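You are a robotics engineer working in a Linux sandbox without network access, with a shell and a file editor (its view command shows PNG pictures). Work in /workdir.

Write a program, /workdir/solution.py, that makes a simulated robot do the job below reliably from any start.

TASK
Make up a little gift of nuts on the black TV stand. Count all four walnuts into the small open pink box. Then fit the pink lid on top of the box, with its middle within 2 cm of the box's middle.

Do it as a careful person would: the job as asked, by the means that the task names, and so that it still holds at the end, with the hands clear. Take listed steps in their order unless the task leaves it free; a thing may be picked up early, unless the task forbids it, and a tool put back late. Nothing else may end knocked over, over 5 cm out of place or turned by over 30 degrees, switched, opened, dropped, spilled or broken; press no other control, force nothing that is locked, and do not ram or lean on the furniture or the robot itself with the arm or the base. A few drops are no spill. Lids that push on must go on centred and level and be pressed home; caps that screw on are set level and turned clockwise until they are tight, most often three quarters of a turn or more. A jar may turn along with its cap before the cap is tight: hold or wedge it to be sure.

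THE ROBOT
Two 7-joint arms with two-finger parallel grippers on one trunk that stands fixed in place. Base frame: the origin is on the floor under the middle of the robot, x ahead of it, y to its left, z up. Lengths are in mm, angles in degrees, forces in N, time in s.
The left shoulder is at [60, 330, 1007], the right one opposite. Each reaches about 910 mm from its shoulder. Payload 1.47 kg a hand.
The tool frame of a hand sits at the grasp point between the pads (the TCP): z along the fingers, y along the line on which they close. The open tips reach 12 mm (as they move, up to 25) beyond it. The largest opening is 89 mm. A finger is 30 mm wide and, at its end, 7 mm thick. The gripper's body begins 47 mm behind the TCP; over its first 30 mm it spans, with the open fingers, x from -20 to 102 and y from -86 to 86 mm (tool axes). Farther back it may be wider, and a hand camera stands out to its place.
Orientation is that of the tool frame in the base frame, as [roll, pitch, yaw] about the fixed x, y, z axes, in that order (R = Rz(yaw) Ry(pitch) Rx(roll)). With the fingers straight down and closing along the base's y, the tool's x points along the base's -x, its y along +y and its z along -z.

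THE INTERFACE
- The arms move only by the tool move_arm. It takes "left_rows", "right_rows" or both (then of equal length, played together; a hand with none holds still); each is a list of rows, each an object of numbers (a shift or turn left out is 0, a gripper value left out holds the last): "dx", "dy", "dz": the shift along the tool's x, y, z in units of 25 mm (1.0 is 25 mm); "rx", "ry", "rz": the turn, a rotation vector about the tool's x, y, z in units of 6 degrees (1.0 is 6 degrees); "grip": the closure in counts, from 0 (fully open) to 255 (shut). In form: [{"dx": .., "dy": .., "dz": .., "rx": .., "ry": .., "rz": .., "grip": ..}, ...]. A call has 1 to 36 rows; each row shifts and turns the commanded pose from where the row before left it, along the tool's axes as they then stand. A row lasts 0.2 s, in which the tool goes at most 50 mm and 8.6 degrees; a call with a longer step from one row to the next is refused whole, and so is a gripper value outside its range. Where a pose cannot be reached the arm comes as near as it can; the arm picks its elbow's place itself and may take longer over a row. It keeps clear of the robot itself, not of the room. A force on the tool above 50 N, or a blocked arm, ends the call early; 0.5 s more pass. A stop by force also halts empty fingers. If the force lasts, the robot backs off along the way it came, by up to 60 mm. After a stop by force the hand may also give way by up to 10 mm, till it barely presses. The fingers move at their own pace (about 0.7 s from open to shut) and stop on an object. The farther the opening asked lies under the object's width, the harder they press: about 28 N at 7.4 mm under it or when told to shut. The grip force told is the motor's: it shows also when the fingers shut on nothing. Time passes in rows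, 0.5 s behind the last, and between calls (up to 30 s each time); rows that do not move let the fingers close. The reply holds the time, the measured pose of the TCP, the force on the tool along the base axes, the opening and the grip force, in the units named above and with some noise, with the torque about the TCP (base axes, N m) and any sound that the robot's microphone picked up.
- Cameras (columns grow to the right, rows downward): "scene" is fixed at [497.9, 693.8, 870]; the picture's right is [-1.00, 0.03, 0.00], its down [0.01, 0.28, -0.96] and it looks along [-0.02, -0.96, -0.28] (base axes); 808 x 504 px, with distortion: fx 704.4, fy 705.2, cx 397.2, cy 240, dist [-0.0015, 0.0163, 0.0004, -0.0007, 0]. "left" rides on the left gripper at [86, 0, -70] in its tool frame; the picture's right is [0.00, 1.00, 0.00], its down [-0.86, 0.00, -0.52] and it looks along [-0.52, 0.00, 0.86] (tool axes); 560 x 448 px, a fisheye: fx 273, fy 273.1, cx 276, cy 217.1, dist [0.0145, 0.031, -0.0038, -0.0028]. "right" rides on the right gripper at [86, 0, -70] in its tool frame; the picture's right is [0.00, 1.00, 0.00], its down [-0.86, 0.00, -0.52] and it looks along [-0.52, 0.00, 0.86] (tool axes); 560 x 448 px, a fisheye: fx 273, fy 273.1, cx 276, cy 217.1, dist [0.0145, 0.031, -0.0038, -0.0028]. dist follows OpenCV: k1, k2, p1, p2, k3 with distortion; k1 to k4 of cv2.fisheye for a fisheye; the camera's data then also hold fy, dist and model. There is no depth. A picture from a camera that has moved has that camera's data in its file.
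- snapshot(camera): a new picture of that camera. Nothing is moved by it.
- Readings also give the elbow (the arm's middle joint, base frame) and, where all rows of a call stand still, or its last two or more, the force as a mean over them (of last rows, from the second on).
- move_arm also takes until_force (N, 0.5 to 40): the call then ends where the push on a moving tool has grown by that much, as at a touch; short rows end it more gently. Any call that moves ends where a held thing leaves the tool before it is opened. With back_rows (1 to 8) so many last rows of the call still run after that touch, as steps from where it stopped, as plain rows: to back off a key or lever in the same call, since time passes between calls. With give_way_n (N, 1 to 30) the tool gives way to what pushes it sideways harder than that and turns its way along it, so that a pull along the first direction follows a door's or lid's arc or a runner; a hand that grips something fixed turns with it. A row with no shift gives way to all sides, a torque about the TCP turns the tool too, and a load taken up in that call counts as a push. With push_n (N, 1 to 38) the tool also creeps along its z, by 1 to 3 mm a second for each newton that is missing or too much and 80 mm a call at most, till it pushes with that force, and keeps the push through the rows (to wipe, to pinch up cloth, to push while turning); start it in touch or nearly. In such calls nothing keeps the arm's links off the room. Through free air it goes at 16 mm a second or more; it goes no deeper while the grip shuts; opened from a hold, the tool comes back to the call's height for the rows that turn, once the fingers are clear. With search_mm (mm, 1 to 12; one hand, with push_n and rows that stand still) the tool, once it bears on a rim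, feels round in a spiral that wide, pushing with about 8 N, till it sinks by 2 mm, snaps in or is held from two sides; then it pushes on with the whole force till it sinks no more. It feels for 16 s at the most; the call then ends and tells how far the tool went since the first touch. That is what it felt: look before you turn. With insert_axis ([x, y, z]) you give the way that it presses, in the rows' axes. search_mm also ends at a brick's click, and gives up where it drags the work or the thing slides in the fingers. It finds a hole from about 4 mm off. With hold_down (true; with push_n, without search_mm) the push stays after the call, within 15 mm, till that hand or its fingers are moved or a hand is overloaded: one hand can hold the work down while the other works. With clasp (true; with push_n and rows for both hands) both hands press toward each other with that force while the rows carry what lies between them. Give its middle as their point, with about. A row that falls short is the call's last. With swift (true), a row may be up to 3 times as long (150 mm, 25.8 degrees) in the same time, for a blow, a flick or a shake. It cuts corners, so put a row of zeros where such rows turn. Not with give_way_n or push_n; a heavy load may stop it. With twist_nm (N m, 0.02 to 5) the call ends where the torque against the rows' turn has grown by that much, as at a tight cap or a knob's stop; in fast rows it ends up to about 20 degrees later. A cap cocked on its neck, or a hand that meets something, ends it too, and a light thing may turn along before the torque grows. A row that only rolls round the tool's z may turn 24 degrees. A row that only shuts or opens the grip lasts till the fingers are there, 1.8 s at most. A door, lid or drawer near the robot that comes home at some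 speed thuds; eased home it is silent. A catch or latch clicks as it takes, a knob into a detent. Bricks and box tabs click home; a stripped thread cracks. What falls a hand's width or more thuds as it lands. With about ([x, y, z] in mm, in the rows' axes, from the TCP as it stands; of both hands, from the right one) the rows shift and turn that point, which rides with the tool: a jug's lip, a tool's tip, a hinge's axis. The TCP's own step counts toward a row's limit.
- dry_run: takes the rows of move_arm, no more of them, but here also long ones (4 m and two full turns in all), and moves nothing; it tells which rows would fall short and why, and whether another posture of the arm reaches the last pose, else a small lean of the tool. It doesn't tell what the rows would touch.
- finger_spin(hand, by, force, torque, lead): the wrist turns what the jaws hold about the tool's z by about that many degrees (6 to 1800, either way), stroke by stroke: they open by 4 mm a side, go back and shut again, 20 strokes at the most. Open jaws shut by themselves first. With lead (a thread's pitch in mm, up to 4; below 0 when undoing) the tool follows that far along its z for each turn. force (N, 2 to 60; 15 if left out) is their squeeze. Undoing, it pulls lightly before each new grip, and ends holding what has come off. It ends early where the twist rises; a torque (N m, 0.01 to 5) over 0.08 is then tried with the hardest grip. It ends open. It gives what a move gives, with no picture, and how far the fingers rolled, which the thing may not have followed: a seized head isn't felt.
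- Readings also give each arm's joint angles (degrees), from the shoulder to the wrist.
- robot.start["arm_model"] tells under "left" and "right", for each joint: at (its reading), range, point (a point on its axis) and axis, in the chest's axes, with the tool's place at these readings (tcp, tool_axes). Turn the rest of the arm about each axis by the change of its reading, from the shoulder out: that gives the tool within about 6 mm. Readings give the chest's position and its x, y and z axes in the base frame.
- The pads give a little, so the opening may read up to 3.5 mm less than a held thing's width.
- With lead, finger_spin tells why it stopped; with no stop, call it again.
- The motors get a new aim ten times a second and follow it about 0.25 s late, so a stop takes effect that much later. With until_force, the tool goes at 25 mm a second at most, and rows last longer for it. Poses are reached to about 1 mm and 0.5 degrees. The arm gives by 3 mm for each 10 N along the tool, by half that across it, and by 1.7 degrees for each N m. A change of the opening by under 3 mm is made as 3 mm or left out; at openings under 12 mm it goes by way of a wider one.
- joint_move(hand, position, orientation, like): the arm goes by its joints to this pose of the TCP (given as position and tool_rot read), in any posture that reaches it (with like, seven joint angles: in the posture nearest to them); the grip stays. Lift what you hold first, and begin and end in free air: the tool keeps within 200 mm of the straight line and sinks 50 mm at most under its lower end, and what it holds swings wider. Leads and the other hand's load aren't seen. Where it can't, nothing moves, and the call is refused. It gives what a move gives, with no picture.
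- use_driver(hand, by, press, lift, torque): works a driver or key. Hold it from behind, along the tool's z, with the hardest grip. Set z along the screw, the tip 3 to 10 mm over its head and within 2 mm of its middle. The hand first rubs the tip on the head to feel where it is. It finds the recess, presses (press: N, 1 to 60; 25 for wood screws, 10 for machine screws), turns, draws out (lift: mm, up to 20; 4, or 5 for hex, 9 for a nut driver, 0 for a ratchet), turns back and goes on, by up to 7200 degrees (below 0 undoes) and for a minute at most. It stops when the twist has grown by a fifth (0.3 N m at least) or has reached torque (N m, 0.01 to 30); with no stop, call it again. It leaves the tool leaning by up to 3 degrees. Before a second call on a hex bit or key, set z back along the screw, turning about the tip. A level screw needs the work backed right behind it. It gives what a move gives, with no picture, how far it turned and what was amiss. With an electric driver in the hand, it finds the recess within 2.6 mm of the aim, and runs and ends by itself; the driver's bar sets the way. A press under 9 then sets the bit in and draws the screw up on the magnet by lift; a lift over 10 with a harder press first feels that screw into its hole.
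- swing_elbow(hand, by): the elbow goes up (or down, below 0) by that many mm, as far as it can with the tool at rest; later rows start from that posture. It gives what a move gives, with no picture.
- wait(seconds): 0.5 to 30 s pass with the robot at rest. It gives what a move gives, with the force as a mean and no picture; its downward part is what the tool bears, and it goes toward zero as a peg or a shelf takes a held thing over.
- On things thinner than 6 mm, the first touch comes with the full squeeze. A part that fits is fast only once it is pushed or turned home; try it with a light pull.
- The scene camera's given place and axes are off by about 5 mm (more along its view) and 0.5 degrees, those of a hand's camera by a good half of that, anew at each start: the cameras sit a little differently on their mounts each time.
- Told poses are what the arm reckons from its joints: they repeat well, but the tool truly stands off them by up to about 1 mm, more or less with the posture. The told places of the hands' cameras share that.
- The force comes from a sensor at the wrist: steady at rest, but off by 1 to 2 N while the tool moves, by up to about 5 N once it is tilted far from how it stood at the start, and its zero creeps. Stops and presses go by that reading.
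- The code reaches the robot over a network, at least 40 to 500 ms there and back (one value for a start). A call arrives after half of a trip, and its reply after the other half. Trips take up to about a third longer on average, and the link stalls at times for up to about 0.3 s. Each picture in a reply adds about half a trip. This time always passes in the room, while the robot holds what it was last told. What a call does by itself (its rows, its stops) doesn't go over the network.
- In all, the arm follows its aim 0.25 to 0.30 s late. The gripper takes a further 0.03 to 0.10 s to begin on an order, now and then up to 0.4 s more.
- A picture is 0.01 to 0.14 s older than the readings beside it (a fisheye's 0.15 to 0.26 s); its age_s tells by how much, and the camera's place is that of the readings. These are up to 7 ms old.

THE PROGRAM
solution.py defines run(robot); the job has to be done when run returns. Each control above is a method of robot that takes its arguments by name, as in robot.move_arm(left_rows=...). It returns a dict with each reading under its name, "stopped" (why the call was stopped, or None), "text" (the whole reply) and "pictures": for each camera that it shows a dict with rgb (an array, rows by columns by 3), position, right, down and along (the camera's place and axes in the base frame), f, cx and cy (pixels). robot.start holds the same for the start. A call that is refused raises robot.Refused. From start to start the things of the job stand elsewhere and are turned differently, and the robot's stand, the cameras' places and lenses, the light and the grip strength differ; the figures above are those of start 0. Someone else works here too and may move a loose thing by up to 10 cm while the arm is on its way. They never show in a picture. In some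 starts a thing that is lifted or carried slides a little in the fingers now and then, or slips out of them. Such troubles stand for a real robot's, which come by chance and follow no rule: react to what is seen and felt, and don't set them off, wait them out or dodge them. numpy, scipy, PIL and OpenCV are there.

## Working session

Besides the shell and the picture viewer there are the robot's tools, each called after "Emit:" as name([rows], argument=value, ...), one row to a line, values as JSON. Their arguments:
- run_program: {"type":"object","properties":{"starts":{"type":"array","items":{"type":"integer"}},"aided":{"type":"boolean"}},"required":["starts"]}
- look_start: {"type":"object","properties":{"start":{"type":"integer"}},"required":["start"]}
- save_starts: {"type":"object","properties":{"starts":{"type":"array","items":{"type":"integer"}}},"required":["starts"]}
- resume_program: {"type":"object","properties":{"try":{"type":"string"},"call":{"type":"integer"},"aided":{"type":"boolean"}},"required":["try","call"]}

Start 0 reads:
time_s: 0.0
left_position: [638.8, 42.6, 817.7]
left_tool_rot: [-180.0, 0.0, 179.9]
left_wrist_force: [0.0, 0.0, 0.0]
left_torque: [0.0, 0.0, 0.0]
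left_finger_gap: 88.8
left_finger_force: 0.1
left_joint angles: [12.6, 45.2, 19.5, 78.7, -16.1, 58.8, -144.9]
left_elbow: [293.1, 259.9, 1178.1]
right_position: [329.0, -211.6, 855.0]
right_tool_rot: [179.9, 0.0, 179.9]
right_wrist_force: [0.0, 0.0, 0.0]
right_torque: [0.0, 0.0, 0.0]
right_finger_gap: 88.8
right_finger_force: 0.1
right_joint angles: [58.6, -30.1, -37.2, 160.0, -24.3, 47.4, -137.8]
right_elbow: [28.9, -440.9, 1281.0]
chest position: [0.1, -0.1, 1007.0]
chest axes: [[1.0, -0.0004, 0.0], [0.0004, 1.0, 0.0], [0.0, 0.0, 1.0]]
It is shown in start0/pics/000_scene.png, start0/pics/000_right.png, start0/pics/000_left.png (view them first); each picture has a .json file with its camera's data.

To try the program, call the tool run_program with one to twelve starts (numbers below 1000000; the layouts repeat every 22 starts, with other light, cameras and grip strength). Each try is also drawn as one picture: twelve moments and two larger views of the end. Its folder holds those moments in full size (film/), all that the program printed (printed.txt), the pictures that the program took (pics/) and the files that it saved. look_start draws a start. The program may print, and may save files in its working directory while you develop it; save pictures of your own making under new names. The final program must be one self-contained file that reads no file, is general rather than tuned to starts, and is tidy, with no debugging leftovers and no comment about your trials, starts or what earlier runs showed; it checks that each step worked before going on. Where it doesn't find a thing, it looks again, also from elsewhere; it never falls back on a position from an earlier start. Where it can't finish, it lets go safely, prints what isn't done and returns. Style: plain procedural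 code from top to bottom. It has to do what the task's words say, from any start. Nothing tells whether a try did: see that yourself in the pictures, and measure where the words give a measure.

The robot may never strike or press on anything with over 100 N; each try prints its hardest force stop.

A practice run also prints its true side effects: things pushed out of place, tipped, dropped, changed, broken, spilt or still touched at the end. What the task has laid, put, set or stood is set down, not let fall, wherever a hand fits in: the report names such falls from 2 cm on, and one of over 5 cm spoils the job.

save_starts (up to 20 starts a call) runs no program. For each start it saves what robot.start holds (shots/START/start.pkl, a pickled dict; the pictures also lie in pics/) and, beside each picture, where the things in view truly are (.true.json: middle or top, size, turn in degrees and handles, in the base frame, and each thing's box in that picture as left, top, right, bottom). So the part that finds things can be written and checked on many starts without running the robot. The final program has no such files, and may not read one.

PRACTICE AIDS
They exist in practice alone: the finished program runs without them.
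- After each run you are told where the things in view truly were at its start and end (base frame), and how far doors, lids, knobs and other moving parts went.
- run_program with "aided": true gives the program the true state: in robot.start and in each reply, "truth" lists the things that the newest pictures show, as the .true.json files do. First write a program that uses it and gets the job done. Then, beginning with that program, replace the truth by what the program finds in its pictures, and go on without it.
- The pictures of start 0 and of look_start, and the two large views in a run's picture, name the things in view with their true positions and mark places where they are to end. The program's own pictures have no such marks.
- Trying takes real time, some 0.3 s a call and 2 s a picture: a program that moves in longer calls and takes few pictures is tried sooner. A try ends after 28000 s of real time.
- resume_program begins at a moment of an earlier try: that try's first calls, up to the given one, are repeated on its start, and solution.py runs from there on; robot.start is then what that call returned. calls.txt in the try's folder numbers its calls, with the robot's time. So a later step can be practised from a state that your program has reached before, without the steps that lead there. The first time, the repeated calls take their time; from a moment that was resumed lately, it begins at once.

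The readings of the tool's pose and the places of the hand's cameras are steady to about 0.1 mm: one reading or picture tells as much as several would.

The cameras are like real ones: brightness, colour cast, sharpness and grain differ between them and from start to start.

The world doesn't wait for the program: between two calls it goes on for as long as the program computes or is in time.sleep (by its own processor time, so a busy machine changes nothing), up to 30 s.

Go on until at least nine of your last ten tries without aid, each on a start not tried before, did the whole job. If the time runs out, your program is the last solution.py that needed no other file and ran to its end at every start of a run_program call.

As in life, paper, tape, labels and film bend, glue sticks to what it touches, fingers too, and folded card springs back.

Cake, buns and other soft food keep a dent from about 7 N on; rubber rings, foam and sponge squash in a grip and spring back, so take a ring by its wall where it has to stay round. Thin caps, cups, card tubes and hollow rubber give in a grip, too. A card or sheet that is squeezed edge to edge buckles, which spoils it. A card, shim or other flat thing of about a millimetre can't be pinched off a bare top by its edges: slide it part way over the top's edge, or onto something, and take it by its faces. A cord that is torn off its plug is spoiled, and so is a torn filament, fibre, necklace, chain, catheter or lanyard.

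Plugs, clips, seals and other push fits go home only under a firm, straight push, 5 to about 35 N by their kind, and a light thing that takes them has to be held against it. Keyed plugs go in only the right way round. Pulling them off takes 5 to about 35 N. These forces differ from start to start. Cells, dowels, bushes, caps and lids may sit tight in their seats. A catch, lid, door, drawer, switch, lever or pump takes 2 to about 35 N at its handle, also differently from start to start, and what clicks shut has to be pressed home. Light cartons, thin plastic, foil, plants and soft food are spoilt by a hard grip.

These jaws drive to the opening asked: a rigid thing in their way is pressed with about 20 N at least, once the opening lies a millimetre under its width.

```bash
cd /workdir; ls -laR . | head -50; cat start0/pics/*.json; nproc; free -g; python3 -c "import cv2, scipy, numpy; print(cv2.__version__, scipy.__version__, numpy.__version__)"; pip list 2>/dev/null
```

```text
.:
total 16
drwxr-xr-x  4 agent agent 4096 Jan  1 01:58 .
drwxr-xr-x 22 root  root  4096 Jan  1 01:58 ..
drwxr-xr-x  2 agent agent 4096 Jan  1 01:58 pics
drwxr-xr-x  3 agent agent 4096 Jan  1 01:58 start0

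./pics:
total 8
drwxr-xr-x 2 agent agent 4096 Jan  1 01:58 .
drwxr-xr-x 4 agent agent 4096 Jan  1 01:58 ..

./start0:
total 12
drwxr-xr-x 3 agent agent 4096 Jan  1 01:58 .
drwxr-xr-x 4 agent agent 4096 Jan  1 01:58 ..
drwxr-xr-x 2 agent agent 4096 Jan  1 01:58 pics

./start0/pics:
total 1248
drwxr-xr-x 2 agent agent   4096 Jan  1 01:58 .
drwxr-xr-x 3 agent agent   4096 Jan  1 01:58 ..
-rw-r--r-- 1 agent agent    269 Jan  1  1970 000_left.json
-rw-r--r-- 1 agent agent 295333 Jan  1  1970 000_left.png
-rw-r--r-- 1 agent agent    269 Jan  1  1970 000_right.json
-rw-r--r-- 1 agent agent 361663 Jan  1  1970 000_right.png
-rw-r--r-- 1 agent agent    272 Jan  1  1970 000_scene.json
-rw-r--r-- 1 agent agent 590521 Jan  1  1970 000_scene.png
{"position": [552.9, 43.2, 888.5], "right": [0.0018, 1.0, -0.0007], "down": [0.8552, -0.0012, 0.5182], "along": [0.5182, -0.0015, -0.8552], "f": 273.0, "cx": 276.0, "cy": 217.1, "fy": 273.1, "dist": [0.0145, 0.031, -0.0038, -0.0028], "model": "fisheye", "age_s": 0.213}{"position": [243.4, -212.2, 926.0], "right": [0.0009, 1.0, 0.0004], "down": [0.8552, -0.001, 0.5183], "along": [0.5182, -0.0002, -0.8552], "f": 273.0, "cx": 276.0, "cy": 217.1, "fy": 273.1, "dist": [0.0145, 0.031, -0.0038, -0.0028], "model": "fisheye", "age_s": 0.187}{"position": [497.9, 693.8, 870.0], "right": [-0.9997, 0.025, 0.0], "down": [0.0069, 0.2772, -0.9608], "along": [-0.024, -0.9605, -0.2773], "f": 704.4, "cx": 397.2, "cy": 240.0, "fy": 705.2, "dist": [-0.0015, 0.0163, 0.0004, -0.0007, 0], "model": "radial", "age_s": 0.111}2
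               total        used        free      shared  buff/cache   available
Mem:               3           0           3           0           0           3
Swap:              0           0           0
4.12.0 1.16.1 2.3.5
```

View /workdir/start0/pics/000_scene.png

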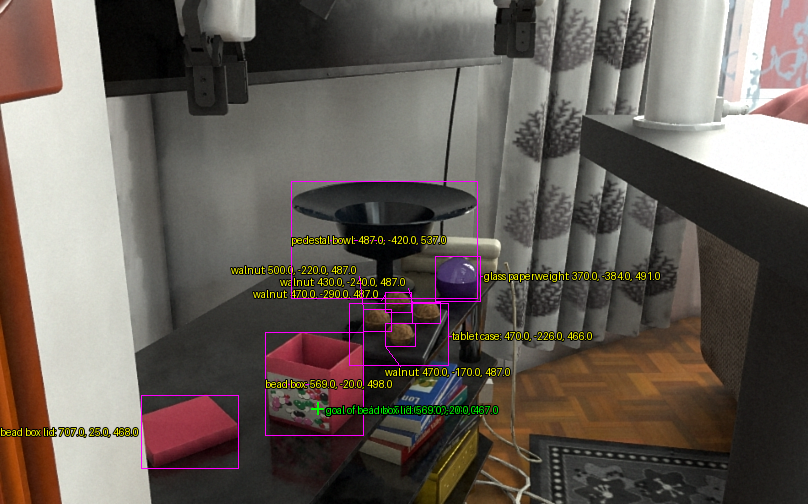

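View /workdir/start0/pics/000_right.png

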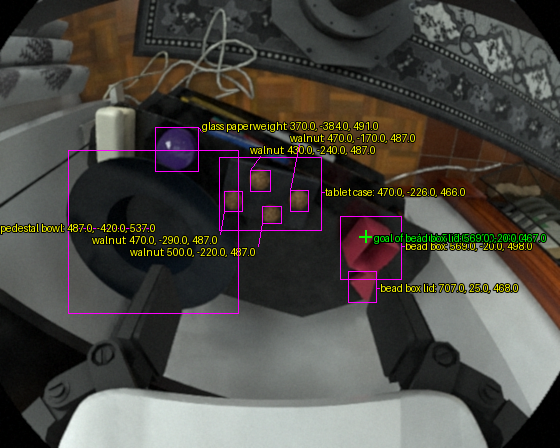

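View /workdir/start0/pics/000_left.png

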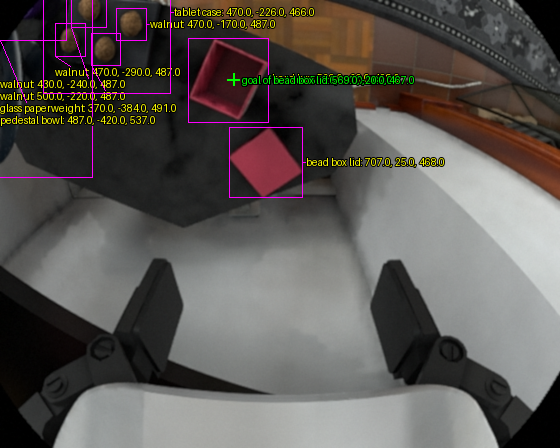

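Emit:
save_starts(starts=[0,1,2,3,4,5,6,7,8,9,10,11,12,13,14,15,16,17,18,19])

```text
shots/0: start.pkl, pics/000_scene.true.json, pics/000_right.true.json, pics/000_left.true.json
shots/1: start.pkl, pics/000_scene.true.json, pics/000_right.true.json, pics/000_left.true.json
shots/2: start.pkl, pics/000_scene.true.json, pics/000_right.true.json, pics/000_left.true.json
shots/3: start.pkl, pics/000_scene.true.json, pics/000_right.true.json, pics/000_left.true.json
shots/4: start.pkl, pics/000_scene.true.json, pics/000_right.true.json, pics/000_left.true.json
shots/5: start.pkl, pics/000_scene.true.json, pics/000_right.true.json, pics/000_left.true.json
shots/6: start.pkl, pics/000_scene.true.json, pics/000_right.true.json, pics/000_left.true.json
shots/7: start.pkl, pics/000_scene.true.json, pics/000_right.true.json, pics/000_left.true.json
shots/8: start.pkl, pics/000_scene.true.json, pics/000_right.true.json, pics/000_left.true.json
shots/9: start.pkl, pics/000_scene.true.json, pics/000_right.true.json, pics/000_left.true.json
shots/10: start.pkl, pics/000_scene.true.json, pics/000_right.true.json, pics/000_left.true.json
shots/11: start.pkl, pics/000_scene.true.json, pics/000_right.true.json, pics/000_left.true.json
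shots/12: start.pkl, pics/000_scene.true.json, pics/000_right.true.json, pics/000_left.true.json
shots/13: start.pkl, pics/000_scene.true.json, pics/000_right.true.json, pics/000_left.true.json
shots/14: start.pkl, pics/000_scene.true.json, pics/000_right.true.json, pics/000_left.true.json
shots/15: start.pkl, pics/000_scene.true.json, pics/000_right.true.json, pics/000_left.true.json
shots/16: start.pkl, pics/000_scene.true.json, pics/000_right.true.json, pics/000_left.true.json
shots/17: start.pkl, pics/000_scene.true.json, pics/000_right.true.json, pics/000_left.true.json
shots/18: start.pkl, pics/000_scene.true.json, pics/000_right.true.json, pics/000_left.true.json
shots/19: start.pkl, pics/000_scene.true.json, pics/000_right.true.json, pics/000_left.true.json
```

```bash
cd /workdir; ls shots/0 shots/0/pics; cat shots/0/pics/000_scene.true.json; echo; python3 -c "
import pickle
d=pickle.load(open('shots/0/start.pkl','rb'))
for k,v in d.items():
    if k=='pictures':
        for c,p in v.items(): print(c,{a:(b if a!='rgb' else b.shape) for a,b in p.items()})
    else: print(k,repr(v))
"
```

```text
shots/0:
pics
start.pkl

shots/0/pics:
000_left.json
000_left.png
000_left.true.json
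000_right.json
000_right.png
000_right.true.json
000_scene.json
000_scene.png
000_scene.true.json
{"time_s": 0.0, "things": [{"name": "walnut", "centre": [470.0, -290.0, 487.0], "size": [36.0, 31.0, 30.0], "yaw": 180.0, "tilt": 0, "foot_top_z": [472.0, 502.0], "box": [385, 292, 411, 312]}, {"name": "bead box", "centre": [569.0, -20.0, 498.0], "size": [82.0, 72.0, 76.0], "yaw": 153.0, "tilt": 0, "foot_top_z": [460.0, 536.0], "box": [265, 332, 363, 435]}, {"name": "walnut", "centre": [430.0, -240.0, 487.0], "size": [36.0, 31.0, 30.0], "yaw": 180.0, "tilt": 0, "foot_top_z": [472.0, 502.0], "box": [412, 302, 440, 323]}, {"name": "walnut", "centre": [500.0, -220.0, 487.0], "size": [36.0, 31.0, 30.0], "yaw": 180.0, "tilt": 0, "foot_top_z": [472.0, 502.0], "box": [363, 309, 391, 331]}, {"name": "walnut", "centre": [470.0, -170.0, 487.0], "size": [36.0, 31.0, 30.0], "yaw": 180.0, "tilt": 0, "foot_top_z": [472.0, 502.0], "box": [385, 323, 415, 346]}, {"name": "bead box lid", "centre": [707.0, 25.0, 468.0], "size": [90.0, 80.0, 16.0], "yaw": 36.0, "tilt": 0, "foot_top_z": [460.0, 476.0], "box": [141, 395, 238, 468]}, {"name": "glass paperweight", "centre": [370.0, -384.0, 491.0], "size": [72.0, 72.0, 62.0], "yaw": -114.0, "tilt": 0, "foot_top_z": [460.0, 522.0], "box": [435, 256, 480, 301]}, {"name": "pedestal bowl", "centre": [487.0, -420.0, 537.0], "size": [300.0, 292.0, 155.0], "yaw": -114.0, "tilt": 0, "foot_top_z": [460.0, 615.0], "box": [291, 181, 477, 298]}, {"name": "tablet case", "centre": [470.0, -226.0, 466.0], "size": [170.0, 110.0, 12.0], "yaw": -106.0, "tilt": 0, "foot_top_z": [460.0, 472.0], "box": [349, 303, 448, 365]}]}
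stopped None
text 'time_s: 0.0\nleft_position: [638.8, 42.6, 817.7]\nleft_tool_rot: [-180.0, 0.0, 179.9]\nleft_wrist_force: [0.0, 0.0, 0.0]\nleft_torque: [0.0, 0.0, 0.0]\nleft_finger_gap: 88.8\nleft_finger_force: 0.1\nleft_joint angles: [12.6, 45.2, 19.5, 78.7, -16.1, 58.8, -144.9]\nleft_elbow: [293.1, 259.9, 1178.1]\nright_position: [329.0, -211.6, 855.0]\nright_tool_rot: [179.9, 0.0, 179.9]\nright_wrist_force: [0.0, 0.0, 0.0]\nright_torque: [0.0, 0.0, 0.0]\nright_finger_gap: 88.8\nright_finger_force: 0.1\nright_joint angles: [58.6, -30.1, -37.2, 160.0, -24.3, 47.4, -137.8]\nright_elbow: [28.9, -440.9, 1281.0]\nchest position: [0.1, -0.1, 1007.0]\nchest axes: [[1.0, -0.0004, 0.0], [0.0004, 1.0, 0.0], [0.0, 0.0, 1.0]]'
time_s 0.0
left_position [638.8, 42.6, 817.7]
left_tool_rot [-180.0, 0.0, 179.9]
left_wrist_force [0.0, 0.0, 0.0]
left_torque [0.0, 0.0, 0.0]
left_finger_gap 88.8
left_finger_force 0.1
left_joint angles [12.6, 45.2, 19.5, 78.7, -16.1, 58.8, -144.9]
left_elbow [293.1, 259.9, 1178.1]
right_position [329.0, -211.6, 855.0]
right_tool_rot [179.9, 0.0, 179.9]
right_wrist_force [0.0, 0.0, 0.0]
right_torque [0.0, 0.0, 0.0]
right_finger_gap 88.8
right_finger_force 0.1
right_joint angles [58.6, -30.1, -37.2, 160.0, -24.3, 47.4, -137.8]
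right_elbow [28.9, -440.9, 1281.0]
chest position [0.1, -0.1, 1007.0]
chest axes [[1.0, -0.0004, 0.0], [0.0004, 1.0, 0.0], [0.0, 0.0, 1.0]]
scene {'position': array([497.9, 693.8, 870. ]), 'right': array([-0.9997,  0.025 ,  0.    ]), 'down': array([ 0.0069,  0.2772, -0.9608]), 'along': array([-0.024 , -0.9605, -0.2773]), 'f': 704.4, 'cx': 397.2, 'cy': 240.0, 'fy': 705.2, 'dist': array([-0.0015,  0.0163,  0.0004, -0.0007,  0.    ]), 'model': 'radial', 'age_s': 0.111, 'rgb': (504, 808, 3)}
right {'position': array([ 243.4, -212.2,  926. ]), 'right': array([9.e-04, 1.e+00, 4.e-04]), 'down': array([ 0.8552, -0.001 ,  0.5183]), 'along': array([ 5.182e-01, -2.000e-04, -8.552e-01]), 'f': 273.0, 'cx': 276.0, 'cy': 217.1, 'fy': 273.1, 'dist': array([ 0.0145,  0.031 , -0.0038, -0.0028]), 'model': 'fisheye', 'age_s': 0.187, 'rgb': (448, 560, 3)}
left {'position': array([552.9,  43.2, 888.5]), 'right': array([ 1.8e-03,  1.0e+00, -7.0e-04]), 'down': array([ 0.8552, -0.0012,  0.5182]), 'along': array([ 0.5182, -0.0015, -0.8552]), 'f': 273.0, 'cx': 276.0, 'cy': 217.1, 'fy': 273.1, 'dist': array([ 0.0145,  0.031 , -0.0038, -0.0028]), 'model': 'fisheye', 'age_s': 0.213, 'rgb': (448, 560, 3)}
arm_model {'left': {'at': [12.6, 45.23, 19.54, 78.7, -16.14, 58.76, -144.93], 'range': [[-175.0, 175.0], [-116.0, 118.0], [-175.0, 175.0], [-3.0, 181.0], [-175.0, 175.0], [-95.0, 178.0], [-175.0, 175.0]], 'point': [[60.0, 330.0, 0.0], [60.0, 330.0, 0.0], [263.0, 284.6, 206.3], [293.2, 259.9, 171.2], [576.6, 86.7, 57.4], [576.6, 86.7, 57.4], [638.8, 42.9, -39.5]], 'axis': [[0.0, 0.0, -1.0], [0.2181, 0.9759, 0.0], [-0.6929, 0.1548, -0.7042], [0.4354, 0.8683, -0.2375], [-0.6993, 0.4924, 0.5182], [0.5758, 0.8176, 0.0003], [-0.0006, 0.0, 1.0]], 'slides': [False, False, False, False, False, False, False],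 'tcp': [638.9, 42.9, -189.3], 'tool_axes': [[-1.0, 0.0015, -0.0006], [0.0015, 1.0, 0.0], [0.0006, 0.0, -1.0]]}, 'right': {'at': [58.56, -30.11, -37.23, 160.02, -24.27, 47.35, -137.75], 'range': [[-175.0, 175.0], [-116.0, 118.0], [-175.0, 175.0], [-3.0, 181.0], [-175.0, 175.0], [-95.0, 178.0], [-175.0, 175.0]], 'point': [[60.0, -330.0, 0.0], [60.0, -330.0, 0.0], [-16.7, -455.4, 253.5], [29.3, -441.1, 274.4], [272.8, -263.0, 94.7], [272.8, -263.0, 94.7], [329.2, -211.8, -2.2]], 'axis': [[0.0, 0.0, 1.0], [-0.8532, 0.5217, 0.0], [-0.2617, -0.4279, 0.8651], [-0.4063, 0.8619, 0.3035], [0.5451, 0.4952, -0.6765], [-0.6718, 0.7408, 0.0009], [0.0004, 0.0016, -1.0]], 'slides': [False, False, False, False, False, False, False], 'tcp': [329.2, -211.6, -152.0], 'tool_axes': [[-1.0, 0.0007, -0.0004], [0.0007, 1.0, 0.0016], [0.0004, 0.0016, -1.0]]}}
```

Emit:
save_starts(starts=[20,21,22,23,24,25,26,27,28,29,30,31,32,33,34,35,36,37,38,39])

```text
shots/20: start.pkl, pics/000_scene.true.json, pics/000_right.true.json, pics/000_left.true.json
shots/21: start.pkl, pics/000_scene.true.json, pics/000_right.true.json, pics/000_left.true.json
shots/22: start.pkl, pics/000_scene.true.json, pics/000_right.true.json, pics/000_left.true.json
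shots/23: start.pkl, pics/000_scene.true.json, pics/000_right.true.json, pics/000_left.true.json
shots/24: start.pkl, pics/000_scene.true.json, pics/000_right.true.json, pics/000_left.true.json
shots/25: start.pkl, pics/000_scene.true.json, pics/000_right.true.json, pics/000_left.true.json
shots/26: start.pkl, pics/000_scene.true.json, pics/000_right.true.json, pics/000_left.true.json
shots/27: start.pkl, pics/000_scene.true.json, pics/000_right.true.json, pics/000_left.true.json
shots/28: start.pkl, pics/000_scene.true.json, pics/000_right.true.json, pics/000_left.true.json
shots/29: start.pkl, pics/000_scene.true.json, pics/000_right.true.json, pics/000_left.true.json
shots/30: start.pkl, pics/000_scene.true.json, pics/000_right.true.json, pics/000_left.true.json
shots/31: start.pkl, pics/000_scene.true.json, pics/000_right.true.json, pics/000_left.true.json
shots/32: start.pkl, pics/000_scene.true.json, pics/000_right.true.json, pics/000_left.true.json
shots/33: start.pkl, pics/000_scene.true.json, pics/000_right.true.json, pics/000_left.true.json
shots/34: start.pkl, pics/000_scene.true.json, pics/000_right.true.json, pics/000_left.true.json
shots/35: start.pkl, pics/000_scene.true.json, pics/000_right.true.json, pics/000_left.true.json
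shots/36: start.pkl, pics/000_scene.true.json, pics/000_right.true.json, pics/000_left.true.json
shots/37: start.pkl, pics/000_scene.true.json, pics/000_right.true.json, pics/000_left.true.json
shots/38: start.pkl, pics/000_scene.true.json, pics/000_right.true.json, pics/000_left.true.json
shots/39: start.pkl, pics/000_scene.true.json, pics/000_right.true.json, pics/000_left.true.json
```

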